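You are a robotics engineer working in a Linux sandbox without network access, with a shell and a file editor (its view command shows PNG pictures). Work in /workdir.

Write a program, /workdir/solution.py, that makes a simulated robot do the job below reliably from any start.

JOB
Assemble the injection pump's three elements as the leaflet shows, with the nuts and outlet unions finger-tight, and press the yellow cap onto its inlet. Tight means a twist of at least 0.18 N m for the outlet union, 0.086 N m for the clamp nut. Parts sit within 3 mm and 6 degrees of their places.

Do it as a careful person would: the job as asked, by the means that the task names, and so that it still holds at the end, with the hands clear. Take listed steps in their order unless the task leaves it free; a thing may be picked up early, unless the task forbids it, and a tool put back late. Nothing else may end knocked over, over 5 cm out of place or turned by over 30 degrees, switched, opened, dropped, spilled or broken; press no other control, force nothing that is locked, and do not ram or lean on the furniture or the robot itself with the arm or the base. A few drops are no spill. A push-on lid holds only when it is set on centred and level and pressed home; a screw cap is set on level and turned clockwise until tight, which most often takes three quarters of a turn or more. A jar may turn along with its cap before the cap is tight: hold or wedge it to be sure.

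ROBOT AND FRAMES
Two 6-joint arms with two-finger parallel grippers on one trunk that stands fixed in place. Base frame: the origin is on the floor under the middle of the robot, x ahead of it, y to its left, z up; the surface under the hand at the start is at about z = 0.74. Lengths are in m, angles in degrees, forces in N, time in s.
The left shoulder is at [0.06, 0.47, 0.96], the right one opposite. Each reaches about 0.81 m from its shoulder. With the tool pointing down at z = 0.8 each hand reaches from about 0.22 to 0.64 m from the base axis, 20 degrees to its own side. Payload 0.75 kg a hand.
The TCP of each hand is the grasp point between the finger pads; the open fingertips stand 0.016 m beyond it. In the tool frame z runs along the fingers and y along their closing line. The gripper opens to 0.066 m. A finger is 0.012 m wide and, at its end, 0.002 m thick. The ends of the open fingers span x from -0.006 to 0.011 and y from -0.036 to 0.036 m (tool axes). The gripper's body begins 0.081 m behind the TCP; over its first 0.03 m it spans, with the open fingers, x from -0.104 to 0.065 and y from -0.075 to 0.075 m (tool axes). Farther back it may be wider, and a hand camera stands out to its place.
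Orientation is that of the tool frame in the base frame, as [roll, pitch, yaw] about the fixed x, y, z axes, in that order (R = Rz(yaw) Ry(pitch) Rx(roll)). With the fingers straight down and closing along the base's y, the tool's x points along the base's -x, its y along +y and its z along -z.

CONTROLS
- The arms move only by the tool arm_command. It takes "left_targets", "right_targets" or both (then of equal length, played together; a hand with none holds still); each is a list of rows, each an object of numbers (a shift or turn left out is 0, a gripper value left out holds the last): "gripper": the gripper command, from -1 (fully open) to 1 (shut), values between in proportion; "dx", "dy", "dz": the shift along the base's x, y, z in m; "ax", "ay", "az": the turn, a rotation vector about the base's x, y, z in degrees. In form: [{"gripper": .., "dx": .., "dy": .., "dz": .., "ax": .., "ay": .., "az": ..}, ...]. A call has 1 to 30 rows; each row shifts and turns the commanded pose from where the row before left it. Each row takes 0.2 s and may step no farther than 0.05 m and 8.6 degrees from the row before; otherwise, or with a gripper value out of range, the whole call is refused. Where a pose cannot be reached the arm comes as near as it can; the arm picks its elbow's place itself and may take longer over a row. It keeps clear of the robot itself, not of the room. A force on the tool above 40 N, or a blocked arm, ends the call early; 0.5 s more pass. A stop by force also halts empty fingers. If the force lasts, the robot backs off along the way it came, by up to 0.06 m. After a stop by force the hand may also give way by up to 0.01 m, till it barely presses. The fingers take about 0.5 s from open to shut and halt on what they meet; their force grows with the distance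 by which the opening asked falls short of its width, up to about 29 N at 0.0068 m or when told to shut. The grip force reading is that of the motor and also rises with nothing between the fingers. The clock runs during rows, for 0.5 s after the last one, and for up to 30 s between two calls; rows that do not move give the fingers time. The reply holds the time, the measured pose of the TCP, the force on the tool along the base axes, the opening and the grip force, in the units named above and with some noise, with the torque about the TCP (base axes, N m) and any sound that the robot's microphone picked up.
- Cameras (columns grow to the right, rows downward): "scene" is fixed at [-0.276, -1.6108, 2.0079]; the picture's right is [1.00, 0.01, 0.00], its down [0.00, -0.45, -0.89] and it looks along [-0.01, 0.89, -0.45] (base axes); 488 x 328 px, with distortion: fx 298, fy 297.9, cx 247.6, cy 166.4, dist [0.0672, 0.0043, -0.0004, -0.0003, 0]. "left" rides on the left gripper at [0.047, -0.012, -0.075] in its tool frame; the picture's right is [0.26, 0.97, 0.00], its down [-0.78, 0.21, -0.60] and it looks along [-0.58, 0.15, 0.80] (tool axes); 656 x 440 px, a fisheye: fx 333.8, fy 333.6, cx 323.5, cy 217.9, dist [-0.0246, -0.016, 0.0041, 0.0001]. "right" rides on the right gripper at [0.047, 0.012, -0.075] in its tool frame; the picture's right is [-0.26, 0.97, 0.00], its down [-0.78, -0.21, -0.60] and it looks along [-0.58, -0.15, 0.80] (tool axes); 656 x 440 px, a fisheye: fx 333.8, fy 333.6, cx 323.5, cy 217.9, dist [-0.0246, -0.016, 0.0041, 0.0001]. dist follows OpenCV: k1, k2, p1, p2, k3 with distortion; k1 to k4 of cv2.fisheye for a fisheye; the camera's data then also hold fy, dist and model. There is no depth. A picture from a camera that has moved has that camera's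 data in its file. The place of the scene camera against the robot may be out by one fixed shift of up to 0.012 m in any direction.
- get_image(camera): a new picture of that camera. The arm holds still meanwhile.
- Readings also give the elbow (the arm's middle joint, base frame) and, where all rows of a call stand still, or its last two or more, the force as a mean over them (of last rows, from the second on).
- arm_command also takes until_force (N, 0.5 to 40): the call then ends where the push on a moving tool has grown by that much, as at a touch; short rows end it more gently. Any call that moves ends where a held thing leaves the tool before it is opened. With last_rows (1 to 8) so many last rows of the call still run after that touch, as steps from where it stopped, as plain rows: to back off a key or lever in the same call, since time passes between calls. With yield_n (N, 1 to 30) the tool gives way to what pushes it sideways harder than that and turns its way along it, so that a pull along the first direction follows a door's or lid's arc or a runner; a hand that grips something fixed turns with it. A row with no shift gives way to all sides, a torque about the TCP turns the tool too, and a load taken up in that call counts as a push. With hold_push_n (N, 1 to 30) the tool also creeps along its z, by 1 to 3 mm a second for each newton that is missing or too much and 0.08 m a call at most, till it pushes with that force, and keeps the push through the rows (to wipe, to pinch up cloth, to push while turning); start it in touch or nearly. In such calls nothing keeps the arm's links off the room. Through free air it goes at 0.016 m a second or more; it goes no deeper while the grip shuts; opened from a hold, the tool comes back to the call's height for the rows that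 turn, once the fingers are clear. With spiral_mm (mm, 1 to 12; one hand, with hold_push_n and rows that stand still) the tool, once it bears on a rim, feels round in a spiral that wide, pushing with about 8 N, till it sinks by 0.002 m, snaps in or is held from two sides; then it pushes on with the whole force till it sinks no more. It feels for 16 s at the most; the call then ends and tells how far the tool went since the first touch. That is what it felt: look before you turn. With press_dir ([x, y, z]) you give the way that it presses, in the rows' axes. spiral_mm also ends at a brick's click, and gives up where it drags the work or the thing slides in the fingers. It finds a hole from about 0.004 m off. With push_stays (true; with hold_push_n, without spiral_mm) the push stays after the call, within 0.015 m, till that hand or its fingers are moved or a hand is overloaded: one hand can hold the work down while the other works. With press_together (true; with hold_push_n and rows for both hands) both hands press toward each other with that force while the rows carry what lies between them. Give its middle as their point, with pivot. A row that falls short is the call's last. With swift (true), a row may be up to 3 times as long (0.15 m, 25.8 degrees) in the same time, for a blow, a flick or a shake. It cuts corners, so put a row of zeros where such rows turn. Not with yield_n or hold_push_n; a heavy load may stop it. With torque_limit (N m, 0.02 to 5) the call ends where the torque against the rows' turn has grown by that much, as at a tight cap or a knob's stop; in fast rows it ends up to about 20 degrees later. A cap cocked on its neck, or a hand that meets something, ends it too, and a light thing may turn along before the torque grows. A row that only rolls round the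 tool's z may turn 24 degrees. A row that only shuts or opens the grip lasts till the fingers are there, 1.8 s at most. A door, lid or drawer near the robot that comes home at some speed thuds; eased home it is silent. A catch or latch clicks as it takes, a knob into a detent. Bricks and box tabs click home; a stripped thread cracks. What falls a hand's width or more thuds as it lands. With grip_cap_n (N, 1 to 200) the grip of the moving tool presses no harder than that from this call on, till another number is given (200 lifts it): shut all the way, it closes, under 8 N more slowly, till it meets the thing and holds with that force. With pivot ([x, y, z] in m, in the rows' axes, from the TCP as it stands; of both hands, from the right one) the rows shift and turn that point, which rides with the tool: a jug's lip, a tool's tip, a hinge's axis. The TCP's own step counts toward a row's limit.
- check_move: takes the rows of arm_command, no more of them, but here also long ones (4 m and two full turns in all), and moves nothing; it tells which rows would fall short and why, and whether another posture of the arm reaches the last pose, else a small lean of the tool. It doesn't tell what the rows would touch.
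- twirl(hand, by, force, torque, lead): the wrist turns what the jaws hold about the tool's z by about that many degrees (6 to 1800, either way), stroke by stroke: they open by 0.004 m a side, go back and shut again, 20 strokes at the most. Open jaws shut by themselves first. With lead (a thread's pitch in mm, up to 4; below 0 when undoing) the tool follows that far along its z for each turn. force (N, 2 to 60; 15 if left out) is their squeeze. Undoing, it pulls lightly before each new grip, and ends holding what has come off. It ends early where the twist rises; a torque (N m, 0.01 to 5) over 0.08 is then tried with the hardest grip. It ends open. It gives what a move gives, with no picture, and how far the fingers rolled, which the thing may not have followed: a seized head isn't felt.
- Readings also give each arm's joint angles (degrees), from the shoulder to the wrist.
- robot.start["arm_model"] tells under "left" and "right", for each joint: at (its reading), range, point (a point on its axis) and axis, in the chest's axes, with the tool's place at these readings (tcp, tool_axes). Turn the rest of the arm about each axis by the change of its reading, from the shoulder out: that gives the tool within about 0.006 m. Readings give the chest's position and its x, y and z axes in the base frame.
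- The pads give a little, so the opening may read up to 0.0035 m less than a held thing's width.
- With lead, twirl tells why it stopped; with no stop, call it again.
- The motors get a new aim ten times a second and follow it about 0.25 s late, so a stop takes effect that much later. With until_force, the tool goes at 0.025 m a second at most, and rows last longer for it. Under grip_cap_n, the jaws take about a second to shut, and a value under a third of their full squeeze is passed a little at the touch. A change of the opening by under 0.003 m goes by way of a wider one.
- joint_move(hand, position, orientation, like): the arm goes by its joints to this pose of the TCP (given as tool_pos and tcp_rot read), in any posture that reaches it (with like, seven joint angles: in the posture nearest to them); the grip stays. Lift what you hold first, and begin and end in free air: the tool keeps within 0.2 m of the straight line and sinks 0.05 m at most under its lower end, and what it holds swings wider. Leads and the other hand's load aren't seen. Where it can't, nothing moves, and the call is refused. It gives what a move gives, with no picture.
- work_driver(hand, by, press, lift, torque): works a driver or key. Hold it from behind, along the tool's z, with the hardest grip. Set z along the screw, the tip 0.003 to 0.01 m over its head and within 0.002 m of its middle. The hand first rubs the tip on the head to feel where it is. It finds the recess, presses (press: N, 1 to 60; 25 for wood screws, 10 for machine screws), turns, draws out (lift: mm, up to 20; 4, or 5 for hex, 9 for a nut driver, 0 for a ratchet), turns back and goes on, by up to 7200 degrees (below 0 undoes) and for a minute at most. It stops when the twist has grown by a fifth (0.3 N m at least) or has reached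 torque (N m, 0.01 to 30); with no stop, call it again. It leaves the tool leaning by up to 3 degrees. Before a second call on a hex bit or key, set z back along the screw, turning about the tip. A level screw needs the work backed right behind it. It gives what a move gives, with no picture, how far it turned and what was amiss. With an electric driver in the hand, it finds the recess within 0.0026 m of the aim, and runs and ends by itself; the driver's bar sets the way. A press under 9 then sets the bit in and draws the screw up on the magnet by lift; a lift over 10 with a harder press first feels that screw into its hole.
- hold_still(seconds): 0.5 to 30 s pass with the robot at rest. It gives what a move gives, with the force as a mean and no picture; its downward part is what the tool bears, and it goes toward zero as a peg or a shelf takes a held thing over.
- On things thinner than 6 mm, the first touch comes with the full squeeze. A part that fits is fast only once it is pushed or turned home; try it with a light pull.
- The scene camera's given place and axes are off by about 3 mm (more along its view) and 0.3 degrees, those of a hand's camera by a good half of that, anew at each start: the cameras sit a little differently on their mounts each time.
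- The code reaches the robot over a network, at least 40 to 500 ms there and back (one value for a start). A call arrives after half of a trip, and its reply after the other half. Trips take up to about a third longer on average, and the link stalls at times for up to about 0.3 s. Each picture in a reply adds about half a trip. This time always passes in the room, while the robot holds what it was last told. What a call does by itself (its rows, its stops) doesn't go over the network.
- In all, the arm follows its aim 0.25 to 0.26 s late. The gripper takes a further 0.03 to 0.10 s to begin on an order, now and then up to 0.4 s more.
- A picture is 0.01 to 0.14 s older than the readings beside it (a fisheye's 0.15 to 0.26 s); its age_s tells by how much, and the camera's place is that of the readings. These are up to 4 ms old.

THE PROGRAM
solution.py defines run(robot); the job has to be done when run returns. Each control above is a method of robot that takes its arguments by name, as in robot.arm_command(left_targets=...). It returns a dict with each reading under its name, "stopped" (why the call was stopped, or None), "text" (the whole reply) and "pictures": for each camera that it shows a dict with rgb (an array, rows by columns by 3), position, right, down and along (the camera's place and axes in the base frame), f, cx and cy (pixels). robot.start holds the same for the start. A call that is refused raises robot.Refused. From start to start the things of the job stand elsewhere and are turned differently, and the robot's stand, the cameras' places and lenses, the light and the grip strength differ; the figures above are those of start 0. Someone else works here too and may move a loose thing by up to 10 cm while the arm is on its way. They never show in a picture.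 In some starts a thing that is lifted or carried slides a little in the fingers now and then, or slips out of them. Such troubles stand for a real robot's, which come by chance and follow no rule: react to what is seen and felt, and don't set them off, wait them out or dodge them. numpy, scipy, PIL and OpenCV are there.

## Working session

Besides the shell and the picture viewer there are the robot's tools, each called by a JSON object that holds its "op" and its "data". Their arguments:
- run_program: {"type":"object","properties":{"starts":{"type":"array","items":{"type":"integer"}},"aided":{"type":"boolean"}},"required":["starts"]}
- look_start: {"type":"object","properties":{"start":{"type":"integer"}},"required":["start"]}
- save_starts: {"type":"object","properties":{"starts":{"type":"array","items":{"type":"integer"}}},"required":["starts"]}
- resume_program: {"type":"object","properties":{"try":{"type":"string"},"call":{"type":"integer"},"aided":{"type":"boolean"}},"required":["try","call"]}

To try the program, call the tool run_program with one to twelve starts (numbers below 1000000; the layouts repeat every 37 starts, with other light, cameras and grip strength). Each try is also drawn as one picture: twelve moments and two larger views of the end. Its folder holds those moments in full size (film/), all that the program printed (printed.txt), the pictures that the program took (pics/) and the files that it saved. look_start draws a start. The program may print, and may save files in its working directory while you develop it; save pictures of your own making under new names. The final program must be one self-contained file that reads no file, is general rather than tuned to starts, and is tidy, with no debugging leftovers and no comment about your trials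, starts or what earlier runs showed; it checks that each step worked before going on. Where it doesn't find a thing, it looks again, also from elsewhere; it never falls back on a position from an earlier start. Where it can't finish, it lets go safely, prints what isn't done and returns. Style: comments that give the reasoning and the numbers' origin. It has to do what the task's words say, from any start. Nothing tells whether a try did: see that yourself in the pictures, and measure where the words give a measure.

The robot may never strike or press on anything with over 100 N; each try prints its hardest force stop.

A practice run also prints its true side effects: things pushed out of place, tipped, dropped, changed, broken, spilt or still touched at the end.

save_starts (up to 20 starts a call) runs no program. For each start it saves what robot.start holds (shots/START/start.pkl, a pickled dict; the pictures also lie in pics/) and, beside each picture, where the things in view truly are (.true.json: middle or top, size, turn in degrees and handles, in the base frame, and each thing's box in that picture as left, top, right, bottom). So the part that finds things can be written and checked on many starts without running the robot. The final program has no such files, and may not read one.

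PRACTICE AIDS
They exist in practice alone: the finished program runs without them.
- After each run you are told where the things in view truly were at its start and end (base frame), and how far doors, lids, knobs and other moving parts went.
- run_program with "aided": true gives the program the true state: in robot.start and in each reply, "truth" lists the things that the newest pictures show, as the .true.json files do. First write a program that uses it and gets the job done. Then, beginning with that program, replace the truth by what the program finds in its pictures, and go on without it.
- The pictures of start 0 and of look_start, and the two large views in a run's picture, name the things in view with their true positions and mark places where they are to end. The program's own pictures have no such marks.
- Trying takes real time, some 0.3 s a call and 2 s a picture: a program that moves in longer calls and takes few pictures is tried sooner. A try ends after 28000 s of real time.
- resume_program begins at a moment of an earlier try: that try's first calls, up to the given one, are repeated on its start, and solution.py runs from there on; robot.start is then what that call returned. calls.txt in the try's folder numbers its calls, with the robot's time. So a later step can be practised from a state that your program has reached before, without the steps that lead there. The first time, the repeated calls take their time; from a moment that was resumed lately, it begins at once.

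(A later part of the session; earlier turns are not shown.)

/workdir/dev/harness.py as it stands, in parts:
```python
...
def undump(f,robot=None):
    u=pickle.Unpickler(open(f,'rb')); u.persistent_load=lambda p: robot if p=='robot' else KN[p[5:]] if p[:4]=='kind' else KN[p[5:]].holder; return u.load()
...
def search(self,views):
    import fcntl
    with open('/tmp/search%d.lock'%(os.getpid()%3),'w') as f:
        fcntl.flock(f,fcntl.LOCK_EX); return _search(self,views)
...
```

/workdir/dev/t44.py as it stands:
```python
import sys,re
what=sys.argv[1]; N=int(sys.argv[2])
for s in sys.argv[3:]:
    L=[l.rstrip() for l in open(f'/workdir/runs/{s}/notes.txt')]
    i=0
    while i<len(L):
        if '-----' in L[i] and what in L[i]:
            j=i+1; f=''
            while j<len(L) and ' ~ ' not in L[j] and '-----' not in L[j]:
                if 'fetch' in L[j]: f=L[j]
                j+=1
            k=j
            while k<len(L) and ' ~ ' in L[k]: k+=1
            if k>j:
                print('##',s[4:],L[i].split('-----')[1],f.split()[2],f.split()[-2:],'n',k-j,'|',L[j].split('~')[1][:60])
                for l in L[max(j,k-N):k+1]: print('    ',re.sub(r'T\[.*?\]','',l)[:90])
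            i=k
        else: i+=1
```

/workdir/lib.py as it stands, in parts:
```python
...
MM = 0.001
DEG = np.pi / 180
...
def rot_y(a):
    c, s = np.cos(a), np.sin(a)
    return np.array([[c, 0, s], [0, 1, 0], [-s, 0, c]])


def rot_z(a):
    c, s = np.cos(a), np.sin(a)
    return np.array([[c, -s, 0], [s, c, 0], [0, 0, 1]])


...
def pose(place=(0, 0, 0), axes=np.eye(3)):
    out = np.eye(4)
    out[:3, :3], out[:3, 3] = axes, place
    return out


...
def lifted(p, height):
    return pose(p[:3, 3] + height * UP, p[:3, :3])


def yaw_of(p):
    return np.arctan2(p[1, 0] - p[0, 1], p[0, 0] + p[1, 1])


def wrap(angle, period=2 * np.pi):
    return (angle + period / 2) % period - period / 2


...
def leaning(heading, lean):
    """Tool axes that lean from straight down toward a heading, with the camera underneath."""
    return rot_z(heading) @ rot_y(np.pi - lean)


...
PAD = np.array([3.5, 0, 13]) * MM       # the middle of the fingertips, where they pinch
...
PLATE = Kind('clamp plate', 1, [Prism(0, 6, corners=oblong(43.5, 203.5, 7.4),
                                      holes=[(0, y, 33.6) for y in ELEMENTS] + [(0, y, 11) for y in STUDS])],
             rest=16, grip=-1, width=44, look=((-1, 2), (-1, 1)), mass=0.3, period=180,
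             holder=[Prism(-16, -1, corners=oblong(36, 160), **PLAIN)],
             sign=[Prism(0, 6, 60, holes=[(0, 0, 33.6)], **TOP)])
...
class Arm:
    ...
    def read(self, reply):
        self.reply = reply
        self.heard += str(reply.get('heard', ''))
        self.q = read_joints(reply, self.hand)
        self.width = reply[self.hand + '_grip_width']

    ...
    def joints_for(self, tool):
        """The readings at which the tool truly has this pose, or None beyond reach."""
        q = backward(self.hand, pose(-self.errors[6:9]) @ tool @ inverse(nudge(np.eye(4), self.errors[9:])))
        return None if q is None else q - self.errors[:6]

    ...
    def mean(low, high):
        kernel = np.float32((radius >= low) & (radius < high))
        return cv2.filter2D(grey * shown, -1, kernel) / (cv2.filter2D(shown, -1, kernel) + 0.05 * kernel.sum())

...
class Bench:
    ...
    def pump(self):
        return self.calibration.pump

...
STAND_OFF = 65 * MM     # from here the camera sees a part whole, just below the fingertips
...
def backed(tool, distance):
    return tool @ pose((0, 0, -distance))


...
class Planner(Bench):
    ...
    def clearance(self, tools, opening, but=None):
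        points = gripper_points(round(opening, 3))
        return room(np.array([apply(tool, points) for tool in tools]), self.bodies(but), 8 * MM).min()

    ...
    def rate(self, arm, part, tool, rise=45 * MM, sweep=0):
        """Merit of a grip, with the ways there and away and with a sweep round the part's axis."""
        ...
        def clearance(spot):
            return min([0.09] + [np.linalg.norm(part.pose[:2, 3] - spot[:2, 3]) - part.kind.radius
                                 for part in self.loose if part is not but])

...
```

```bash
cd /workdir; python3 dev/t44.py "union" 3 038_start{1,2,3,4,5,7,8,9,10,11,12} | cut -c1-110 | sed 's/stopped in row/STOP/; s/the force on the tool passed its limit//; s/arm_command None//'
```

```text
## start1  outlet union at y = 0 mm right ['50.00', '44.40'] n 25 |  5.75 [25.8] [8.0] 4.93 T[0.2 -0.8 5.1] y-
     1441 ~ 0.25 [25.4 25.4 25.4] [9.0 6.0 7.0] -0.85  y15 t0 z17
     1445 ~ 0.00 [25.4 25.4 26.3] [4.0 22.0 78.0] -1.19  y-38 t0 z17
     1449 ~ 0.00 [21.2 20.8 21.5] [18.0 24.0 36.0] 8.53  y-39 t0 z17
     1454 pump [-0.5 -0.4 1.9 0.0 0.0 -0.1] 0.64 539
## start1  outlet union at y = 50 mm left ['30.00', '-37.94'] n 24 |  5.75 [25.1] [11.0] 5.82 T[0.1 0.8 4.4] y
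     1554 ~ 0.50 [25.1] [8.0] 0.41  y-7 t0 z17
     1558 ~ 0.25 [25.1 25.1 25.1] [3.0 6.0 12.0] 0.0606  y-66 t1 z17
     1562 ~ 0.00 [25.1 25.1 26.2] [3.0 20.0 75.0] -0.93  y-119 t0 z17
     1565 !!  STOP 4 (left hand): the force on the tool passed its li
## start2  outlet union at y = 0 mm left ['35.00', '-40.65'] n 25 |  5.75 [25.4] [10.0] 3.79 T[-0.5 -0.8 3.2] 
     774 ~ 0.25 [25.0 25.3 25.2] [4.0 6.0 14.0] -1.11  y-11 t0 z17
     778 ~ 0.00 [25.1 25.1 26.4] [4.0 28.0 80.0] -1.76  y-63 t0 z17
     782 ~ 0.00 [21.4 21.3 21.6] [18.0 30.0 17.0] 5.12  y-63 t0 z17
     787 pump [0.8 0.3 0.4 0.0 0.1 0.0] 0.69 505
## start2  outlet union at y = -50 mm right ['45.00', '41.58'] n 25 |  5.75 [25.4] [11.0] 3.85 T[-0.3 -0.2 4.5
     1460 ~ 0.25 [25.3 25.3 25.3] [4.0 10.0 15.0] -1.60  y12 t0 z17
     1464 ~ 0.00 [25.3 25.3 26.2] [3.0 31.0 75.0] -1.70  y-40 t0 z17
     1468 ~ 0.00 [21.4 20.8 21.2] [15.0 27.0 45.0] 7.30  y-41 t0 z17
     1473 pump [0.2 0.0 1.4 0.0 0.0 0.0] 0.52 413
## start2  outlet union at y = 50 mm left ['30.00', '-37.25'] n 26 |  5.75 [25.2] [7.0] 4.10 T[-0.5 0.0 5.4] y
     2104 ~ 0.00 [25.2 25.1 25.1] [3.0 4.0 11.0] -2.90  y-127 t0 z17
     2108 ~ 0.00 [25.5 27.3 27.6] [52.0 75.0 0.0] -2.62  y-153 t0 z17
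     2112 ~ 0.00 [26.5 27.8 29.3] [-16.0 79.0 34.0] -0.80  y-154 t0 z17
     2117 pump [0.3 0.2 0.4 0.0 0.0 0.0] 0.62 632
## start3  outlet union at y = 0 mm left ['35.00', '-41.32'] n 24 |  5.75 [25.5] [12.0] 5.12 T[-0.3 -0.7 5.3] 
     1056 ~ 0.50 [25.5] [14.0] 1.12  y49 t0 z17
     1060 ~ 0.25 [25.5 25.5 25.5] [7.0 9.0 11.0] -1.05  y-10 t0 z17
     1064 ~ 0.00 [25.5 25.5 27.2] [8.0 23.0 48.0] -0.77  y-58 t1 z17
     1067 !!  STOP 4 (left hand): the force on the tool passed its li
## start3  outlet union at y = -50 mm right ['40.00', '42.07'] n 25 |  5.75 [25.7] [6.0] 4.71 T[0.9 0.2 4.7] y
     1711 ~ 0.25 [25.4 25.4 25.4] [6.0 3.0 8.0] -0.84  y-48 t0 z17
     1715 ~ 0.00 [25.4 25.4 27.2] [11.0 17.0 50.0] -0.37  y-96 t1 z17
     1719 ~ 0.00 [29.4 26.1 27.5] [15.0 -30.0 51.0] -0.91  y-96 t0 z17
     1724 pump [0.0 -0.2 0.5 0.0 0.1 0.1] 0.51 909
## start4  outlet union at y = 0 mm left ['40.00', '-41.20'] n 24 |  5.75 [25.4] [9.0] 7.19 T[0.7 -0.6 4.6] y1
     2061 ~ 0.50 [25.2] [11.0] 2.24  y-11 t0 z17
     2065 ~ 0.25 [25.2 25.2 25.2] [5.0 6.0 14.0] 1.26  y-71 t0 z17
     2069 ~ 0.00 [25.2 25.2 21.7] [2.0 22.0 31.0] 6.65  y-116 t0 z17
     2074 pump [0.1 -0.3 0.2 0.0 -0.1 0.0] 0.56 498
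## start5  outlet union at y = 0 mm left ['35.00', '-41.31'] n 24 |  5.75 [25.3] [7.0] 5.63 T[0.1 0.1 4.8] y16
     1259 ~ 0.50 [25.5] [11.0] -0.46  y-11 t0 z17
     1263 ~ 0.25 [25.5 25.5 25.5] [5.0 5.0 10.0] 0.71  y-70 t0 z17
     1267 ~ 0.00 [25.0 25.0 25.9] [3.0 21.0 71.0] 0.77  y-125 t0 z17
     1270 !!  STOP 4 (left hand): the force on the tool passed its li
## start7  outlet union at y = 0 mm left ['40.00', '-41.06'] n 24 |  5.75 [25.6] [6.0] 3.84 T[-0.7 0.4 5.1] y1
     964 ~ 0.50 [25.6] [7.0] -1.01  y-11 t0 z17
     968 ~ 0.25 [25.7 25.7 25.7] [8.0 5.0 8.0] -1.42  y-72 t0 z17
     972 ~ 0.00 [25.7 25.7 26.1] [11.0 27.0 84.0] -0.80  y-124 t0 z17
     975 !!  STOP 4 (left hand): the force on the tool passed its lim
## start7  outlet union at y = -50 mm right ['40.00', '41.77'] n 25 |  5.75 [24.9] [8.0] 5.73 T[0.1 0.4 5.6] y
     1486 ~ 0.25 [25.3 25.3 25.3] [7.0 4.0 10.0] 0.43  y132 t0 z17
     1490 ~ 0.00 [25.3 25.3 26.1] [4.0 29.0 87.0] -0.16  y79 t0 z17
     1494 ~ 0.00 [28.8 21.5 20.9] [29.0 18.0 35.0] 8.28  y79 t0 z17
     1499 pump [0.7 -0.2 1.2 0.0 0.0 0.0] 0.48 411
## start8  outlet union at y = 0 mm left ['35.00', '-41.18'] n 24 |  5.75 [25.6] [5.0] 4.37 T[0.6 -0.2 4.7] y1
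     1667 ~ 0.50 [25.5] [5.0] -2.08  y-10 t0 z17
     1671 ~ 0.25 [25.5 25.5 25.5] [5.0 6.0 11.0] -1.66  y-70 t0 z17
     1675 ~ 0.00 [25.5 25.5 26.2] [6.0 24.0 68.0] -1.75  y-122 t0 z17
     1678 !!  STOP 4 (left hand): the force on the tool passed its li
## start8  outlet union at y = -50 mm right ['40.00', '41.64'] n 25 |  5.75 [25.3] [13.0] 5.36 T[-0.5 -0.9 3.6
     2303 ~ 0.25 [25.5 25.5 25.5] [7.0 6.0 14.0] -0.81  y-49 t0 z17
     2307 ~ 0.00 [25.5 25.5 27.2] [7.0 29.0 61.0] 0.76  y-97 t0 z17
     2311 ~ 0.00 [29.6 27.2 26.6] [24.0 -9.0 70.0] -1.57  y-98 t0 z17
     2316 pump [-0.7 -0.2 1.7 -0.1 0.0 0.0] 0.46 529
## start8  outlet union at y = 50 mm left ['30.00', '-37.80'] n 25 |  5.75 [25.3] [10.0] 4.52 T[0.2 -0.2 5.5] 
     2403 ~ 0.25 [25.4 25.4 25.4] [6.0 4.0 8.0] -0.57  y-66 t0 z17
     2407 ~ 0.00 [25.4 25.4 26.2] [8.0 21.0 67.0] -1.26  y-119 t0 z17
     2411 ~ 0.00 [29.2 27.0 26.2] [32.0 -11.0 69.0] 0.0168  y-120 t0 z17
     2416 pump [-0.4 0.1 0.5 0.0 0.0 0.0] 0.51 638
## start9  outlet union at y = 0 mm right ['50.00', '44.34'] n 25 |  5.75 [25.7] [7.0] 5.59 T[-0.6 0.5 4.3] y-
     1221 ~ 0.25 [25.6 25.6 25.5] [12.0 4.0 8.0] 0.14  y-46 t0 z17
     1225 ~ 0.00 [25.8 25.8 27.9] [15.0 24.0 51.0] 1.02  y-91 t0 z17
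     1229 ~ 0.00 [21.5 21.6 20.9] [16.0 11.0 28.0] 7.89  y-92 t0 z17
     1234 pump [0.5 -0.5 1.0 0.1 0.0 -0.1] 0.57 470
## start9  outlet union at y = 50 mm left ['30.00', '-37.79'] n 25 |  5.75 [25.5] [10.0] 2.79 T[0.3 -1.1 6.4] 
     1923 ~ 0.25 [25.6 25.6 25.6] [6.0 4.0 9.0] -3.29  y-67 t0 z17
     1927 ~ 0.00 [25.6 25.6 27.0] [5.0 24.0 47.0] -2.39  y-116 t0 z17
     1931 ~ 0.00 [29.7 27.4 27.3] [21.0 -9.0 51.0] -2.38  y-117 t0 z17
     1936 pump [-0.3 0.6 0.0 0.0 0.0 0.0] 0.62 606
## start10  outlet union at y = 0 mm left ['40.00', '-40.66'] n 25 |  5.75 [25.4] [5.0] 3.41 T[-0.1 0.3 4.8] y
     1790 ~ 0.25 [25.4 25.4 25.4] [9.0 3.0 9.0] -1.49  y-71 t0 z17
     1794 ~ 0.00 [25.4 25.4 26.3] [8.0 25.0 84.0] -2.25  y-124 t0 z17
     1798 ~ 0.00 [28.7 27.8 25.5] [83.0 -16.0 45.0] -0.90  y-127 t0 z17
     1803 pump [0.2 -0.6 0.1 0.0 0.0 0.1] 0.58 481
## start10  outlet union at y = -50 mm right ['45.00', '41.51'] n 25 |  5.75 [25.5] [6.0] 6.64 T[-1.0 0.0 6.3]
     1876 ~ 0.25 [25.4 25.4 25.4] [7.0 9.0 13.0] -0.22  y-108 t0 z17
     1880 ~ 0.00 [25.5 25.4 26.2] [2.0 24.0 82.0] -1.15  y-161 t0 z17
     1884 ~ 0.00 [29.2 27.9 26.2] [35.0 6.0 89.0] -1.05  y-163 t0 z17
     1889 pump [-1.1 0.2 0.0 -0.2 0.0 0.2] 0.58 293
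## start11  outlet union at y = 0 mm left ['35.00', '-41.12'] n 24 |  5.75 [25.4] [6.0] 5.48 T[0.0 -0.7 4.8] y
     822 ~ 0.50 [25.4] [10.0] 0.28  y50 t0 z17
     826 ~ 0.25 [25.4 25.4 25.4] [6.0 7.0 9.0] 0.18  y-10 t0 z17
     830 ~ 0.00 [25.4 25.4 25.9] [5.0 23.0 78.0] -1.26  y-64 t0 z17
     833 !!  STOP 4 (left hand): the force on the tool passed its lim
## start11  outlet union at y = 50 mm left ['25.00', '-37.72'] n 24 |  5.75 [25.3] [3.0] 3.14 T[-0.1 0.1 5.3] 
     1402 ~ 0.50 [25.4] [8.0] -2.85  y-7 t0 z17
     1406 ~ 0.25 [25.4 25.4 25.4] [7.0 8.0 10.0] -3.15  y-67 t0 z17
     1410 ~ 0.00 [25.4 25.4 25.6] [4.0 26.0 81.0] -3.43  y-121 t1 z17
     1414 !!  STOP 2 (left hand): the force on the tool passed its li
## start12  outlet union at y = 0 mm left ['35.00', '-41.11'] n 24 |  5.75 [25.4] [6.0] 4.40 T[-0.1 0.3 4.3] y
     1574 ~ 0.50 [25.4] [4.0] 0.14  y-11 t0 z17
     1578 ~ 0.25 [25.4 25.4 25.4] [12.0 4.0 9.0] -1.01  y-71 t0 z17
     1582 ~ 0.00 [25.4 25.4 26.3] [10.0 23.0 73.0] -0.33  y-122 t0 z17
     1585 !!  STOP 4 (left hand): the force on the tool passed its li
## start12  outlet union at y = -50 mm right ['40.00', '41.27'] n 25 |  5.75 [25.2] [15.0] 6.46 T[0.4 0.0 5.0]
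     2359 ~ 0.25 [25.2 25.2 25.2] [9.0 8.0 5.0] 0.89  y131 t0 z17
     2363 ~ 0.00 [25.2 25.2 26.8] [6.0 28.0 70.0] 0.81  y81 t0 z17
     2367 ~ 0.00 [20.8 21.5 21.0] [19.0 21.0 31.0] 7.28  y80 t0 z17
     2372 pump [-0.4 0.0 1.5 -0.1 0.0 0.0] 0.45 450
```

```bash
cd /workdir; for s in 5 10; do echo == $s; grep -E "fetch|in hand|slid|watched" runs/038_start$s/notes.txt | sed 's/fetch \(left\|right\)/F \1/' | awk '/F /{printf "\n%s %s %s %s:", $1,$3,$4,$5; next} {gsub(/in hand/,""); $1=""; gsub(/ y-?[0-9]+ /," "); gsub(/ z-?[0-9]+/,""); printf " |%s", $0}' | cut -c1-230 | head -24; echo; done
```

```text
== 5

74 left barrel 9.94: | [3.6 -2.6 -0.7 -2.8 -3.6 4.6] 0.70 316 T[0.4 -0.2 -1.1] t4 | [0.1 -0.1 -0.1 0.0 -0.1 0.4] 0.64 314 T[-0.1 0.5 0.1] t0
98 left barrel 10.90: | TROUBLE lib.Trouble: stopped in row 14 (left hand): the held thing left the tool; the commanded pose is now the measured one ['mount', 'attempt', 'bring', 'fetch', 'glide', 'follow', 'play', 'order']
121 left barrel 10.98: | [1.5 -0.5 -0.3 -1.0 -1.9 3.3] 0.67 302 T[0.8 -0.4 -0.7] t2 | [0.0 0.0 -0.1 0.1 0.1 -0.3] 0.62 302 T[-0.6 -0.2 0.3] t0
147 left barrel 11.08: | [1.3 0.1 0.3 -0.2 -1.4 -0.4] 0.66 283 T[0.5 0.3 -0.3] t1 | [0.0 0.1 -0.1 0.2 0.1 0.1] 0.64 285 T[-0.4 -0.1 -0.2] t0
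174 right clamp plate: | [-0.5 -0.1 -0.2 0.0 0.0 -0.1] 0.57 786 T[0.0 0.8 -1.1] t1 | watched [0.5 -0.1 -3.6 -1.9 -0.8 0.6] 0.66 T[0.3 0.0 -0.6] t3
201 right clamp nut: | [0.5 -0.5 0.5 -0.6 -0.5 -0.3] 0.66 158 T[-0.8 1.2 -0.8] t0 | [-0.3 -0.4 -1.0 -2.0 2.1 -0.1] 0.73 167 T-
311 right clamp nut: | [-0.2 -0.1 0.9 -0.6 0.2 0.6] 0.62 160 T[0.2 0.8 0.2] t1 | [0.0 0.0 -1.3 -0.1 -0.2 -0.3] 0.75 167 T[-0.7 -0.2 -1.1] t2 | [0.0 0.0 0.0 -0.1 -0.1 -0.5] 0.75 166 T[-0.4 -0.4 -1.0] t2 | [0.2 0.1 -0.1 -0.4 0.2 -0.
380 right clamp nut: | [-0.1 -0.4 0.0 0.7 -0.8 0.7] 0.71 171 T[-0.7 -0.4 -0.5] t0 | [0.2 0.1 0.0 0.2 -0.7 0.1] 0.74 170 T[-0.5 -0.2 -0.2] t1 | [-0.1 -0.2 0.2 0.0 -0.1 -0.8] 0.75 171 T[-0.2 0.5 -0.8] t2 | [0.2 0.1 0.0 0.0 -0.3 -0.3
437 right clamp nut: | [0.0 -0.2 0.3 0.9 -0.8 0.6] 0.71 174 T[-0.7 0.3 0.0] t0 | [0.0 -0.1 0.2 0.0 -0.5 -0.1] 0.75 173 T[-0.8 0.2 -0.9] t1 | [-0.2 -0.2 0.1 -1.2 1.2 -0.2] 0.76 172 T[-0.5 0.4 -0.7] t4 | [0.1 0.0 0.1 0.4 -0.4 -0.2] 
499 right clamp nut: | [0.0 -0.3 0.3 0.7 -0.7 0.5] 0.74 168 T[-1.0 -0.4 0.1] t0 | [-0.5 -0.4 0.2 -1.2 1.7 -0.2] 0.42 169 T[0.0 0.1 -2.9] t3 | slid [-0.2 -0.2 -2.5 -1.1 0.8 -0.3] 0.73 184 | [0.0 -0.1 0.2 0.0 -0.3 0.5] 0.76 184 T[-0
554 left clamp nut: | [0.0 0.4 -0.8 -0.5 -0.4 -0.1] 0.70 164 T[-0.9 0.1 0.4] t1 | [-0.1 0.1 0.3 -0.1 -0.6 0.8] 0.74 163 T[-0.1 -0.2 -0.7] t2
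726 right clamp nut: | TROUBLE lib.Trouble: the clamp nut is no longer where it was ['mount', 'attempt', 'bring', 'fetch', 'inspect']
886 left clamp nut: | TROUBLE lib.Trouble: the clamp nut is no longer where it was ['mount', 'attempt', 'bring', 'fetch', 'inspect']
967 left valve seat: | [0.4 0.1 0.0 0.1 -0.6 0.0] 0.71 194 T[1.1 -0.2 -1.0] t0 | [-0.2 0.2 -0.1 0.1 0.1 0.0] 0.71 195 T[-0.6 -0.2 -1.1] t1
991 left valve seat: | [0.3 0.0 0.2 -0.1 -0.7 0.0] 0.75 182 T[-0.3 -0.8 -1.2] t1 | [-0.5 0.3 0.2 -0.2 0.3 0.1] 0.79 183 T[-0.1 0.1 -1.1] t1
1018 left valve seat: | [0.2 0.2 0.1 -0.4 -1.0 0.0] 0.81 174 T[-0.2 -0.2 -1.3] t0 | [-0.2 0.1 0.1 0.1 0.2 0.0] 0.81 174 T[-0.3 -0.2 -1.4] t1
1045 left delivery valve: | [0.2 0.5 0.2 0.2 -0.8 0.0] 0.53 79 T[0.8 -1.0 -0.5] t1 | slid [0.5 0.0 1.3 -6.4 -4.5 0.8] 0.56 76 | [0.2 0.0 -0.3 0.3 -0.6 0.0] 0.55 80 T[0.2 0.4 -0.1] t0 | slid [0.2 0.0 -0.3 0.3 -0.6 0.0] 0.55 79
1067 left delivery valve: | [0.0 0.5 -0.1 0.7 -0.3 0.0] 0.54 76 T[0.9 -0.7 -0.2] t0 | slid [0.4 -0.5 1.3 -6.7 -4.7 0.6] 0.56 74 | [-0.2 0.4 0.3 0.7 0.5 0.1] 0.52 78 T[-0.3 -0.2 -0.5] t1 | slid [-1.5 1.2 0.9 -0.5 -0.9 -0.1] 0.52 75
1092 left delivery valve: | [0.3 0.4 0.0 1.5 -0.7 -0.1] 0.56 72 T[1.2 -0.5 -0.4] t3 | [0.1 0.1 0.0 0.1 -0.7 0.0] 0.55 70 T[0.7 0.0 -0.4] t2 | slid [0.1 0.1 0.0 0.1 -0.7 0.0] 0.54 70
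1117 right delivery spring: | [0.5 -0.2 0.1 -0.6 1.6 -0.1] 0.73 84 T[-2.6 0.3 0.5] t1 | [0.1 -0.1 -0.4 -1.3 0.8 -0.1] 0.62 82 T[-1.5 -1.7 -2.0] t2
1144 right delivery spring: | [0.2 0.0 -0.6 0.8 -0.8 0.1] 0.44 85 T[0.0 0.3 1.3] t0 | slid [1.6 2.1 0.1 -1.7 0.1 0.0] 0.71 79 | [0.0 -0.3 -0.1 -0.6 0.3 -0.3] 0.74 78 T[-2.8 -2.0 -0.5] t2
1168 right delivery spring: | [0.3 0.0 -0.5 -0.2 -0.3 0.0] 0.63 80 T[-0.7 -0.4 -0.4] t1 | [-0.2 -0.2 0.3 -0.2 0.6 0.0] 0.65 81 T[-1.4 0.3 -1.2] t0
1194 left outlet union: | [0.1 0.3 -0.1 0.1 -0.4 -0.3] 0.56 315 T[-0.6 0.3 -0.4] t0 | [-0.2 0.2 0.0 0.1 0.0 -0.3] 0.58 328 T[0.2 0.6 -1.2] t0

== 10

74 left barrel 9.88: | [1.6 -0.6 0.0 -0.3 -1.3 1.1] 0.66 324 T[1.2 -1.1 -1.8] t1
162 left barrel 9.92: | [1.0 -0.3 -0.8 0.1 -0.6 0.7] 0.67 333 T[0.2 -0.3 -1.1] t1 | [1.5 -0.7 -0.5 -1.1 -1.7 1.8] 0.26 331 T[-0.9 0.3 -3.2] t1 | slid [0.2 -0.1 -3.7 -0.1 -0.1 0.6] 0.56 337
186 left barrel 11.01: | [0.4 -0.1 0.8 0.4 0.1 0.5] 0.68 290 T[1.0 -0.5 -1.1] t0 | [-0.3 0.1 -0.1 0.2 0.4 -0.1] 0.61 291 T[0.1 0.0 -0.1] t0
614 right clamp plate: | [-0.6 0.4 -0.2 0.0 -0.2 -0.7] 0.60 780 T[0.7 1.0 0.8] t1 | watched [-1.2 0.5 -2.2 -0.3 -0.1 0.2] 0.71 T[0.6 0.1 -0.6] t1
641 right clamp nut: | [0.1 -0.1 -0.8 -0.6 -0.3 -0.4] 0.67 175 T[-107.2 -22.7 -38.6] t0 | [0.4 0.2 -0.3 0.3 -0.3 -0.7] 0.73 175 T-
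825 right clamp nut: | [0.5 1.1 0.3 1.1 0.0 0.2] 0.62 165 T[1.7 1.2 0.2] t0 | [0.6 0.3 -0.4 0.0 0.2 1.0] 0.71 161 T[-0.7 0.7 -0.4] t1
1556 left valve seat: | [-0.5 1.0 0.3 -0.2 0.0 0.0] 0.53 199 T[0.3 -0.1 -1.4] t0 | slid [-0.9 1.5 0.6 -1.0 -0.3 0.0] 0.54 198 | [-0.1 0.2 0.0 0.2 -0.1 0.0] 0.62 201 T[-0.8 0.7 -1.8] t1
1583 left valve seat: | [0.8 1.0 0.3 1.8 -0.1 0.2] 0.82 190 T[0.3 -0.1 -1.4] t2 | [-0.3 0.2 0.0 0.6 0.5 -0.1] 0.71 191 T[0.1 0.1 -1.7] t1
1606 left delivery valve: | [0.1 0.1 0.0 -0.3 -0.3 0.0] 0.47 83 T[0.4 -0.7 -1.1] t0 | slid [-1.3 1.9 1.2 -1.0 0.5 -0.1] 0.53 77 | [0.1 0.1 -0.4 0.3 -0.5 0.0] 0.53 86 T[0.4 0.0 -0.9] t1 | slid [0.1 0.1 -0.4 0.2 -0.5 0.0] 0.53 86
1633 left delivery valve: | [0.2 0.1 -0.6 0.2 -0.5 0.0] 0.62 77 T[1.3 0.4 -0.9] t1 | [0.2 -0.1 -0.5 0.3 -0.3 -0.1] 0.54 76 T[-0.2 0.6 -0.6] t1 | slid [1.8 -1.0 -0.4 0.6 -0.2 0.3] 0.54 75
1655 right delivery spring: | [1.1 -0.6 0.3 -1.3 -0.6 -0.2] 0.65 84 T[1.0 -0.3 -0.6] t4 | [0.9 0.4 -0.7 -1.4 1.2 -0.1] 0.74 84 T[-1.5 0.6 -0.4] t2
1676 right delivery spring: | [0.4 0.5 -0.1 0.1 -0.3 0.0] 0.50 81 T[0.3 0.4 0.6] t0 | slid [0.1 -0.2 0.0 -10.4 3.9 -0.5] 0.63 83 | [0.1 0.0 -0.1 0.1 0.1 -0.2] 0.68 82 T[-1.7 0.3 -0.8] t11
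1700 right outlet union: | [0.5 0.2 -0.9 0.1 -0.4 -0.1] 0.61 295 T[1.1 0.8 -0.5] t0 | [0.1 0.1 -0.1 0.1 0.0 0.3] 0.60 297 T[0.4 -1.2 -1.2] t1
1719 left outlet union: | [0.4 0.1 0.4 -0.1 -0.2 -0.1] 0.57 346 T[-0.5 0.1 -1.0] t1 | [-0.1 0.0 -0.3 0.3 0.4 0.3] 0.53 347 T[-0.6 1.1 -1.2] t1 | slid [-0.1 0.1 -0.3 0.3 0.4 0.3] 0.53 347
1806 right outlet union: | [0.2 0.2 0.1 0.3 -0.3 1.2] 0.53 359 T[0.6 0.3 -0.3] t0 | slid [0.2 0.2 0.2 0.3 -0.4 1.1] 0.54 359 | [-0.1 -0.1 0.1 0.2 0.0 0.2] 0.63 369 T[-0.6 0.9 -0.6] t0
1892 left dust cap: | [1.2 0.6 0.6 0.6 -0.1 0.1] 0.69 74 T[0.9 0.2 -0.8] t0 | [0.0 0.1 -0.1 0.5 0.0 0.0] 0.76 74 T[-0.6 0.1 0.1] t1
1928 left dust cap: | [0.7 -0.2 -0.2 0.5 -0.4 0.0] 0.70 75 T[0.1 0.5 -0.8] t1 | [0.2 -0.1 -0.2 0.3 -0.1 0.0] 0.70 74 T[-0.4 0.5 -0.9] t1
```

```bash
cd /workdir; for s in 1 2 4 5 6 7 8 9 10 11 12; do echo "== $s"; awk '/----- clamp plate/{p=1} /ck p03/{p=0} p' runs/038_start$s/notes.txt | grep -E "in hand|slid|watched| at |rubbed|locate" | cut -c1-110 | awk '{$1=""; printf "%s;", $0}' | sed 's/ y-\?[0-9]* / /g' | cut -c1-520; echo; done
```

```text
== 1
 in hand [-0.6 1.2 -0.1 0.1 -0.2 0.2] 0.63 786 T[-0.7 -0.3 -0.5] t1 z-76; watched [1.3 -1.7 -4.0 -0.1 0.0 -0.1] 0.65 T[0.0 -0.1 -0.5] t1 z30; at 13.00 [0.1 -1.1 11.3 -0.2 0.1]; at 3.00 [0.3 -1.2 2.5 -0.5 0.2]; locate [0.0 -0.6 0.5 0.2 -0.3 -0.1] 0.85 383 T[0.6 -0.5 -1.1] t0 z7;

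== 2
 in hand [-0.8 -0.8 0.6 -0.3 -0.3 -0.7] 0.64 783 T[-0.2 1.7 -2.0] t1 z-75; watched [-0.1 -0.4 -3.0 -0.1 0.2 0.1] 0.66 T[-0.6 0.6 -1.2] t1 z29; at 13.00 [0.4 -0.6 11.5 -0.3 0.2]; at 3.00 [0.8 -0.1 3.2 0.0 -0.1]; locate [0.3 0.6 0.8 0.0 -0.4 -0.2] 0.87 391 T[-0.4 0.4 -1.2] t0 z7;

== 4
 in hand [0.2 -0.2 -0.7 -0.7 0.5 -0.2] 0.0543 778 T[-0.2 -1.0 -6.7] t20 z-113; slid [-0.4 1.4 -7.2 -17.9 -0.8 -0.1] 0.47 605; watched [1.8 -3.4 -3.5 -1.8 -0.8 -1.6] 0.68 T[-0.4 -0.1 -0.9] t3 z26; at 13.00 [0.5 0.4 17.1 0.3 -0.5]; at 3.00 [0.3 0.1 7.1 0.2 -1.1]; locate [0.5 -0.2 0.4 0.1 -0.4 -0.2] 0.80 385 T[-0.2 0.1 -1.3] t0 z7;

== 5
 in hand [-0.5 -0.1 -0.2 0.0 0.0 -0.1] 0.57 786 T[0.0 0.8 -1.1] t1 z-75; watched [0.5 -0.1 -3.6 -1.9 -0.8 0.6] 0.66 T[0.3 0.0 -0.6] t3 z26; at 13.00 [-0.2 -1.1 6.0 -0.9 0.2]; at 3.00 [1.4 -0.4 -0.4 -0.3 0.3]; locate [0.6 0.5 0.7 0.0 -0.2 0.0] 0.87 378 T[0.7 -0.5 -1.2] t0 z7;

== 6
 in hand [-0.8 -0.9 0.2 0.1 -0.3 0.0] 0.60 780 T[0.6 0.5 -2.1] t1 z-74; watched [1.0 0.9 -2.7 -0.2 0.1 -0.1] 0.65 T[-0.4 0.0 -0.1] t1 z29; at 13.00 [-0.4 -0.7 15.0 -0.1 0.1]; at 3.00 [-0.1 -0.2 6.5 0.4 -0.3]; locate [0.6 -0.6 -0.3 0.2 -0.3 0.5] 0.85 370 T[0.2 0.2 -1.1] t0 z7;

== 7
 in hand [-0.8 1.1 0.2 0.0 0.1 -0.4] 0.69 787 T[0.7 1.5 -0.2] t1 z-73; watched [-0.6 0.6 -2.3 -0.2 0.2 0.1] 0.71 T[0.1 -0.3 -2.0] t1 z30; at 13.00 [0.6 -0.2 14.3 0.0 -0.2]; at 3.00 [0.0 -0.5 3.4 -0.1 -0.2]; locate [1.0 -0.3 0.1 0.1 -0.5 0.0] 0.86 384 T[0.4 0.1 -1.1] t0 z7;

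== 8
 in hand [1.6 0.2 0.7 0.3 -0.7 0.3] 0.63 291 T[-0.8 0.5 -1.9] t0 z-85; in hand [0.0 0.1 0.0 0.1 0.0 0.3] 0.59 290 T[-0.1 0.5 -0.7] t1 z-95; in hand [-1.0 -1.8 1.4 -0.2 0.2 -0.5] 0.62 781 T[-0.9 -0.3 -2.2] t1 z-72; watched [0.7 0.0 -2.9 0.0 0.2 -0.1] 0.60 T[-0.4 0.6 -0.5] t1 z31; at 13.00 [0.8 0.3 16.4 0.4 -0.1]; at 3.00 [0.8 -0.6 5.5 0.4 0.1]; locate [0.7 -0.5 -0.1 0.0 -0.3 0.5] 0.82 368 T[0.1 0.6 -1.1] t0 z7;

== 9
 in hand [-0.2 0.3 0.2 0.2 -2.0 -0.3] 0.45 790 T[1.4 2.3 2.2] t1 z-74; slid [-0.5 1.9 0.5 0.1 -0.5 -0.3] 0.60 781; watched [0.3 -0.7 -2.2 -0.4 0.4 0.4] 0.66 T[0.2 0.1 -1.1] t2 z28; at 13.00 [-0.1 -0.7 14.3 -0.1 0.1]; at 3.00 [-0.6 -0.3 5.6 -0.3 -0.3]; locate [0.3 -0.6 -0.1 0.0 0.0 0.0] 0.84 375 T[0.4 -0.7 -1.3] t0 z7;

== 10
 in hand [-0.6 0.4 -0.2 0.0 -0.2 -0.7] 0.60 780 T[0.7 1.0 0.8] t1 z-73; watched [-1.2 0.5 -2.2 -0.3 -0.1 0.2] 0.71 T[0.6 0.1 -0.6] t1 z30; at 13.00 [-1.1 -0.1 10.9 -0.1 -0.1]; at 3.00 [-0.6 0.2 2.3 -0.1 0.0]; locate [-0.5 -0.1 0.8 0.0 -0.4 0.2] 0.86 429 T[-0.3 0.5 -1.4] t0 z7;

== 11
 in hand [-0.9 -0.3 0.0 0.0 0.0 0.8] 0.64 297 T[-0.8 0.0 -0.2] t1 z-86; in hand [0.0 0.0 0.1 0.1 -0.1 0.0] 0.63 297 T[0.6 -0.2 -0.8] t0 z-95; in hand [-0.6 -0.2 0.2 0.2 -0.1 0.1] 0.61 295 T[-0.4 0.4 0.0] t0 z-85; in hand [0.0 0.0 0.1 0.1 -0.2 0.2] 0.63 295 T[-0.1 -0.6 -0.3] t0 z-95; in hand [-0.7 0.9 0.3 0.2 -0.2 -0.5] 0.60 789 T[0.6 0.5 -0.2] t1 z-73; watched [0.2 -1.2 -3.0 -0.4 0.0 0.0] 0.73 T[0.7 -0.2 -0.3] t1 z29; at 13.00 [1.4 0.6 16.4 0.2 -0.2]; at 3.00 [1.7 1.1 15.9 1.3 0.2]; rubbed [1.0 1.0 9.8 0.8 -0.5]; r

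== 12
 in hand [-0.6 -0.1 -0.8 0.1 -0.3 0.0] 0.61 781 T[0.3 -0.2 -1.3] t1 z-74; watched [-1.1 0.5 -3.5 0.3 0.2 0.4] 0.66 T[0.1 0.4 -1.2] t1 z29; at 13.00 [-1.3 -0.3 11.8 -0.2 0.0]; at 3.00 [-1.9 -0.4 1.3 -0.3 0.1]; locate [0.0 -0.8 0.5 0.1 -0.5 0.2] 0.85 388 T[0.6 -0.5 -1.0] t0 z7;
```

```bash
cd /workdir; cat > dev/t45.py <<'E'
import sys; sys.path[:0]=['/workdir','/workdir/dev']
from harness import *
for s in (1,3,9):
    n,B=undump(f'runs/038_start{s}/ck_p02.pkl'); arm=B.arms['right']; part=[p for p in B.loose if p.kind is PLATE][0]
    B.loose=[part]
    part.pose = part.pose @ pose(axes=rot_z(np.pi * round(wrap(yaw_of(B.pump) - yaw_of(part.pose)) / np.pi)))
    print('start',s,arm.errors[:6]/DEG)
    for offset in (-22,-12,-8,-4,0,4):
      for gz in (-1,1):
        out=[]
        for lean,side in itertools.product((38,42,46,50,54),(8,12,16,20,24,28)):
            grip = pose((0, offset * MM, gz*MM), rot_y(-side * DEG) @ leaning(90 * DEG, lean * DEG)) @ pose(-PAD)
            for stop in (5,6,7,8,9,10,11,12,13):
                goal=B.pump@pose((0,0,(7+stop)*MM)); t=goal@grip
                c=B.clearance([t],58*MM); c2=B.clearance([t],44*MM)
                if min(c,c2)>0: break
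            qs=[arm.joints_for(x) for x in (t,lifted(t,30*MM),backed(t,STAND_OFF))]
            if all(q is not None and q[1]<68*DEG and q[2]>28*DEG for q in qs):
                out.append((side,lean,stop,round(qs[0][1]/DEG),round(min(q[2] for q in qs)/DEG),round(B.rate(arm,part,part.pose@grip),1)))
        print(offset,gz,sorted(out)[:4])
E
python3 dev/t45.py
```

```text
start 1 [ 0.17  0.01 -0.41 -1.94  1.72  2.88]
-22 -1 [(8, 42, 5, 59, 34, np.float64(7.1)), (8, 46, 5, 57, 39, np.float64(6.9)), (8, 50, 5, 56, 44, np.float64(6.8)), (8, 54, 5, 56, 47, np.float64(-inf))]
-22 1 [(8, 42, 5, 58, 33, np.float64(8.0)), (8, 46, 5, 57, 39, np.float64(8.0)), (8, 50, 5, 56, 44, np.float64(8.0)), (8, 54, 5, 56, 47, np.float64(-inf))]
-12 -1 [(8, 46, 5, 59, 35, np.float64(6.9)), (8, 50, 5, 58, 40, np.float64(6.8)), (8, 54, 5, 58, 44, np.float64(-inf)), (12, 38, 5, 59, 30, np.float64(5.3))]
-12 1 [(8, 46, 5, 59, 34, np.float64(8.0)), (8, 50, 5, 58, 40, np.float64(8.0)), (8, 54, 5, 58, 43, np.float64(-inf)), (12, 38, 5, 59, 29, np.float64(7.3))]
-8 -1 [(8, 46, 6, 60, 32, np.float64(6.9)), (8, 50, 6, 59, 38, np.float64(6.8)), (8, 54, 6, 58, 42, np.float64(-inf)), (12, 42, 8, 58, 34, np.float64(5.2))]
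-8 1 [(8, 46, 5, 60, 32, np.float64(8.0)), (8, 50, 5, 59, 38, np.float64(8.0)), (8, 54, 5, 58, 42, np.float64(-inf)), (12, 42, 6, 58, 34, np.float64(7.2))]
-4 -1 [(8, 46, 10, 61, 29, np.float64(6.9)), (8, 50, 10, 60, 35, np.float64(6.8)), (8, 54, 10, 59, 40, np.float64(-inf)), (12, 42, 11, 59, 31, np.float64(5.2))]
-4 1 [(8, 46, 8, 61, 29, np.float64(8.0)), (8, 50, 8, 60, 35, np.float64(8.0)), (8, 54, 8, 59, 40, np.float64(-inf)), (12, 42, 9, 59, 31, np.float64(7.2))]
0 -1 [(8, 50, 10, 61, 33, np.float64(6.8)), (8, 54, 10, 60, 38, np.float64(-inf)), (12, 46, 12, 59, 35, np.float64(5.0)), (12, 50, 13, 57, 40, np.float64(4.9))]
0 1 [(8, 50, 8, 61, 33, np.float64(8.0)), (8, 54, 8, 60, 38, np.float64(-inf)), (12, 46, 10, 59, 35, np.float64(7.0)), (12, 50, 11, 57, 40, np.float64(6.9))]
4 -1 [(8, 50, 10, 62, 31, np.float64(6.8)), (8, 54, 10, 61, 36, np.float64(-inf)), (12, 46, 12, 60, 33, np.float64(5.0)), (12, 50, 13, 58, 38, np.float64(4.9))]
4 1 [(8, 50, 8, 62, 31, np.float64(8.0)), (8, 54, 8, 61, 36, np.float64(-inf)), (12, 46, 10, 60, 33, np.float64(7.0)), (12, 50, 11, 58, 38, np.float64(6.9))]
start 3 [ 1.43  0.32 -0.24 -4.55  1.71 -2.69]
-22 -1 [(8, 42, 5, 58, 35, np.float64(4.5)), (8, 46, 5, 56, 41, np.float64(4.4)), (8, 50, 5, 56, 45, np.float64(4.2)), (8, 54, 5, 55, 48, np.float64(-inf))]
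-22 1 [(8, 42, 5, 58, 35, np.float64(6.5)), (8, 46, 5, 56, 40, np.float64(6.4)), (8, 50, 5, 56, 45, np.float64(6.2)), (8, 54, 5, 55, 48, np.float64(-inf))]
-12 -1 [(8, 42, 5, 60, 29, np.float64(4.6)), (8, 46, 5, 59, 36, np.float64(4.4)), (8, 50, 5, 58, 41, np.float64(4.2)), (8, 54, 5, 57, 45, np.float64(-inf))]
-12 1 [(8, 42, 5, 60, 28, np.float64(6.6)), (8, 46, 5, 58, 36, np.float64(6.4)), (8, 50, 5, 57, 41, np.float64(6.2)), (8, 54, 5, 57, 44, np.float64(-inf))]
-8 -1 [(8, 46, 6, 59, 34, np.float64(4.4)), (8, 50, 6, 58, 39, np.float64(4.2)), (8, 54, 6, 58, 43, np.float64(-inf)), (12, 42, 8, 57, 35, np.float64(2.6))]
-8 1 [(8, 46, 5, 59, 33, np.float64(6.4)), (8, 50, 5, 58, 39, np.float64(6.2)), (8, 54, 5, 58, 43, np.float64(-inf)), (12, 42, 6, 57, 35, np.float64(4.6))]
-4 -1 [(8, 46, 10, 60, 31, np.float64(4.4)), (8, 50, 10, 59, 37, np.float64(4.3)), (8, 54, 10, 58, 41, np.float64(-inf)), (12, 42, 11, 58, 33, np.float64(2.6))]
-4 1 [(8, 46, 8, 60, 31, np.float64(6.4)), (8, 50, 8, 59, 37, np.float64(6.3)), (8, 54, 8, 58, 41, np.float64(-inf)), (12, 42, 9, 58, 33, np.float64(4.6))]
0 -1 [(8, 50, 10, 60, 35, np.float64(4.3)), (8, 54, 10, 59, 39, np.float64(-inf)), (12, 42, 12, 59, 30, np.float64(2.6)), (12, 46, 12, 58, 36, np.float64(2.5))]
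0 1 [(8, 50, 8, 60, 35, np.float64(6.3)), (8, 54, 8, 59, 39, np.float64(-inf)), (12, 42, 10, 59, 30, np.float64(4.6)), (12, 46, 10, 58, 36, np.float64(4.5))]
4 -1 [(8, 50, 10, 61, 32, np.float64(4.3)), (8, 54, 10, 60, 38, np.float64(-inf)), (12, 46, 12, 59, 34, np.float64(2.5)), (12, 50, 13, 58, 39, np.float64(2.3))]
4 1 [(8, 50, 8, 61, 32, np.float64(6.3)), (8, 54, 8, 60, 38, np.float64(-inf)), (12, 46, 10, 59, 34, np.float64(4.5)), (12, 50, 11, 58, 39, np.float64(4.3))]
start 9 [ 0.84  0.26 -0.25 -4.68  1.03  1.41]
-22 -1 [(8, 42, 5, 58, 33, np.float64(3.0)), (8, 46, 5, 57, 39, np.float64(2.8)), (8, 50, 5, 56, 44, np.float64(2.5)), (8, 54, 5, 56, 47, np.float64(-inf))]
-22 1 [(8, 42, 5, 58, 33, np.float64(5.0)), (8, 46, 5, 57, 39, np.float64(4.8)), (8, 50, 5, 56, 43, np.float64(4.5)), (8, 54, 5, 56, 47, np.float64(-inf))]
-12 -1 [(8, 46, 5, 59, 34, np.float64(2.9)), (8, 50, 5, 58, 40, np.float64(2.5)), (8, 54, 5, 58, 43, np.float64(-inf)), (12, 38, 5, 59, 30, np.float64(1.3))]
-12 1 [(8, 46, 5, 59, 34, np.float64(4.9)), (8, 50, 5, 58, 39, np.float64(4.5)), (8, 54, 5, 57, 43, np.float64(-inf)), (12, 38, 5, 59, 29, np.float64(3.3))]
-8 -1 [(8, 46, 6, 60, 32, np.float64(2.9)), (8, 50, 6, 59, 38, np.float64(2.5)), (8, 54, 6, 58, 42, np.float64(-inf)), (12, 42, 8, 58, 34, np.float64(1.1))]
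-8 1 [(8, 46, 5, 60, 32, np.float64(4.9)), (8, 50, 5, 59, 38, np.float64(4.5)), (8, 54, 5, 58, 42, np.float64(-inf)), (12, 42, 6, 58, 34, np.float64(3.1))]
-4 -1 [(8, 46, 10, 61, 29, np.float64(2.9)), (8, 50, 10, 60, 35, np.float64(2.5)), (8, 54, 10, 59, 40, np.float64(-inf)), (12, 42, 11, 59, 31, np.float64(1.1))]
-4 1 [(8, 46, 8, 61, 29, np.float64(4.9)), (8, 50, 8, 60, 35, np.float64(4.5)), (8, 54, 8, 59, 40, np.float64(-inf)), (12, 42, 9, 59, 31, np.float64(3.1))]
0 -1 [(8, 50, 10, 60, 33, np.float64(2.5)), (8, 54, 10, 60, 38, np.float64(-inf)), (12, 46, 12, 58, 35, np.float64(0.9)), (12, 50, 13, 57, 40, np.float64(0.8))]
0 1 [(8, 50, 8, 60, 33, np.float64(4.5)), (8, 54, 8, 60, 38, np.float64(-inf)), (12, 46, 10, 58, 35, np.float64(2.9)), (12, 50, 11, 57, 40, np.float64(2.8))]
4 -1 [(8, 50, 10, 62, 31, np.float64(2.4)), (8, 54, 10, 60, 36, np.float64(-inf)), (12, 46, 12, 59, 33, np.float64(0.9)), (12, 50, 13, 58, 38, np.float64(0.8))]
4 1 [(8, 50, 8, 62, 31, np.float64(4.5)), (8, 54, 8, 60, 36, np.float64(-inf)), (12, 46, 10, 59, 33, np.float64(2.9)), (12, 50, 11, 58, 38, np.float64(2.8))]
```

```bash
cd /workdir; cat > dev/stats.py <<'E'
import sys,re,collections,glob
import numpy as np
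np.set_printoptions(precision=1,suppress=True)
S=collections.defaultdict(list); E=collections.defaultdict(list); H=collections.defaultdict(list)
for f in sorted(glob.glob('/workdir/runs/%s*/notes.txt'%sys.argv[1])):
    txt=open(f).read().split('----- ')[1:]
    for blk in txt:
        kind=blk.split('\n')[0].split(' at y')[0]; L=blk.split('\n')
        cut=[i for i,l in enumerate(L) if 'TROUBLE' in l or ' ~ ' in l]; L=L[:cut[0]] if cut else L
        if not any('  at ' in l for l in L): continue
        S[kind].append(sum('rubbed' in l for l in L))
        i=[k for k,l in enumerate(L) if '  at ' in l][0]
        ih=[l for l in L[:i] if 'in hand' in l or 'watched' in l][-1]; fe=[l for l in L[:i] if 'fetch' in l][-1].split()
        m=re.search(r'T\[(.*?)\]',ih)
        if m:
            d=np.array(m.group(1).split(),float); h=np.radians(float(fe[-1]) or -40); E[kind].append([d[0]*np.cos(h)+d[1]*np.sin(h),-d[0]*np.sin(h)+d[1]*np.cos(h),d[2]])
        H[kind].append(sum('hone' in l for l in L))
for k in S: print(k,len(S[k]),'rubs',dict(sorted(collections.Counter(S[k]).items())),'true-fit along/across/z',np.mean(E[k],0),np.std(E[k],0),'hones %.1f'%np.mean(H[k]))
E
python3 dev/stats.py 038; grep -h "locate" runs/038_start*/notes.txt | awk '{m=$(NF-7); print}' | sed 's/.*locate//' | awk '{print $7, $8, $NF}' | sort -n | head -50 | tr '\n' ';'
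```

```text
barrel 33 rubs {0: 21, 1: 8, 2: 3, 3: 1} true-fit along/across/z [-0.2 -0.1 -0. ] [0.6 0.5 0.5] hones 5.5
clamp plate 11 rubs {0: 10, 3: 1} true-fit along/across/z [-0.1  0.1 -0.8] [0.4 0.3 0.5] hones 6.5
clamp nut 13 rubs {0: 12, 1: 1} true-fit along/across/z [-0.8 -0.3 -0.5] [0.9 0.4 1.2] hones 5.5
valve seat 35 rubs {0: 26, 1: 8, 2: 1} true-fit along/across/z [-0.4 -0.2 -1.2] [0.5 0.4 0.4] hones 5.3
delivery valve 28 rubs {0: 24, 1: 3, 2: 1} true-fit along/across/z [-0.1 -0.  -0.4] [0.8 0.4 0.4] hones 5.2
delivery spring 26 rubs {0: 19, 1: 5, 4: 1, 9: 1} true-fit along/across/z [-1.3  0.3 -0.8] [2.4 0.5 0.8] hones 6.3
outlet union 20 rubs {0: 14, 1: 5, 9: 1} true-fit along/across/z [-0.6  0.1 -2.7] [1.7 0.6 6.4] hones 5.8
dust cap 5 rubs {0: 5} true-fit along/across/z [-0.4 -0.1  0.3] [0.3 0.3 0.4] hones 5.6
0.29 58 T--;0.41 59 T--;0.49 216 z17;0.49 217 z17;0.51 181 z-35;0.54 198 z-35;0.55 133 T--;0.56 223 z-35;0.57 183 z-35;0.57 230 z17;0.57 239 z17;0.57 247 z17;0.58 229 z17;0.58 239 z17;0.58 240 z17;0.58 244 z17;0.59 182 z-35;0.59 182 z-35;0.59 186 z-35;0.59 226 z-35;0.59 238 z17;0.59 61 z19;0.60 181 z-35;0.60 185 z-35;0.60 186 z-35;0.60 247 z17;0.60 247 z17;0.60 65 z19;0.61 140 T--;0.61 146 z24;0.61 181 z-35;0.61 222 z-35;0.61 237 z17;0.61 247 z17;0.61 58 z19;0.62 145 z24;0.62 150 T-;0.62 150 z24;0.62 151 T-;0.62 153 T-;0.62 153 T-;0.62 215 z17;0.62 224 z-35;0.62 225 z-35;0.62 247 z17;0.62 257 z17;0.62 71 z40;0.63 129 z13;0.63 153 z24;0.63 185 z-35;
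```

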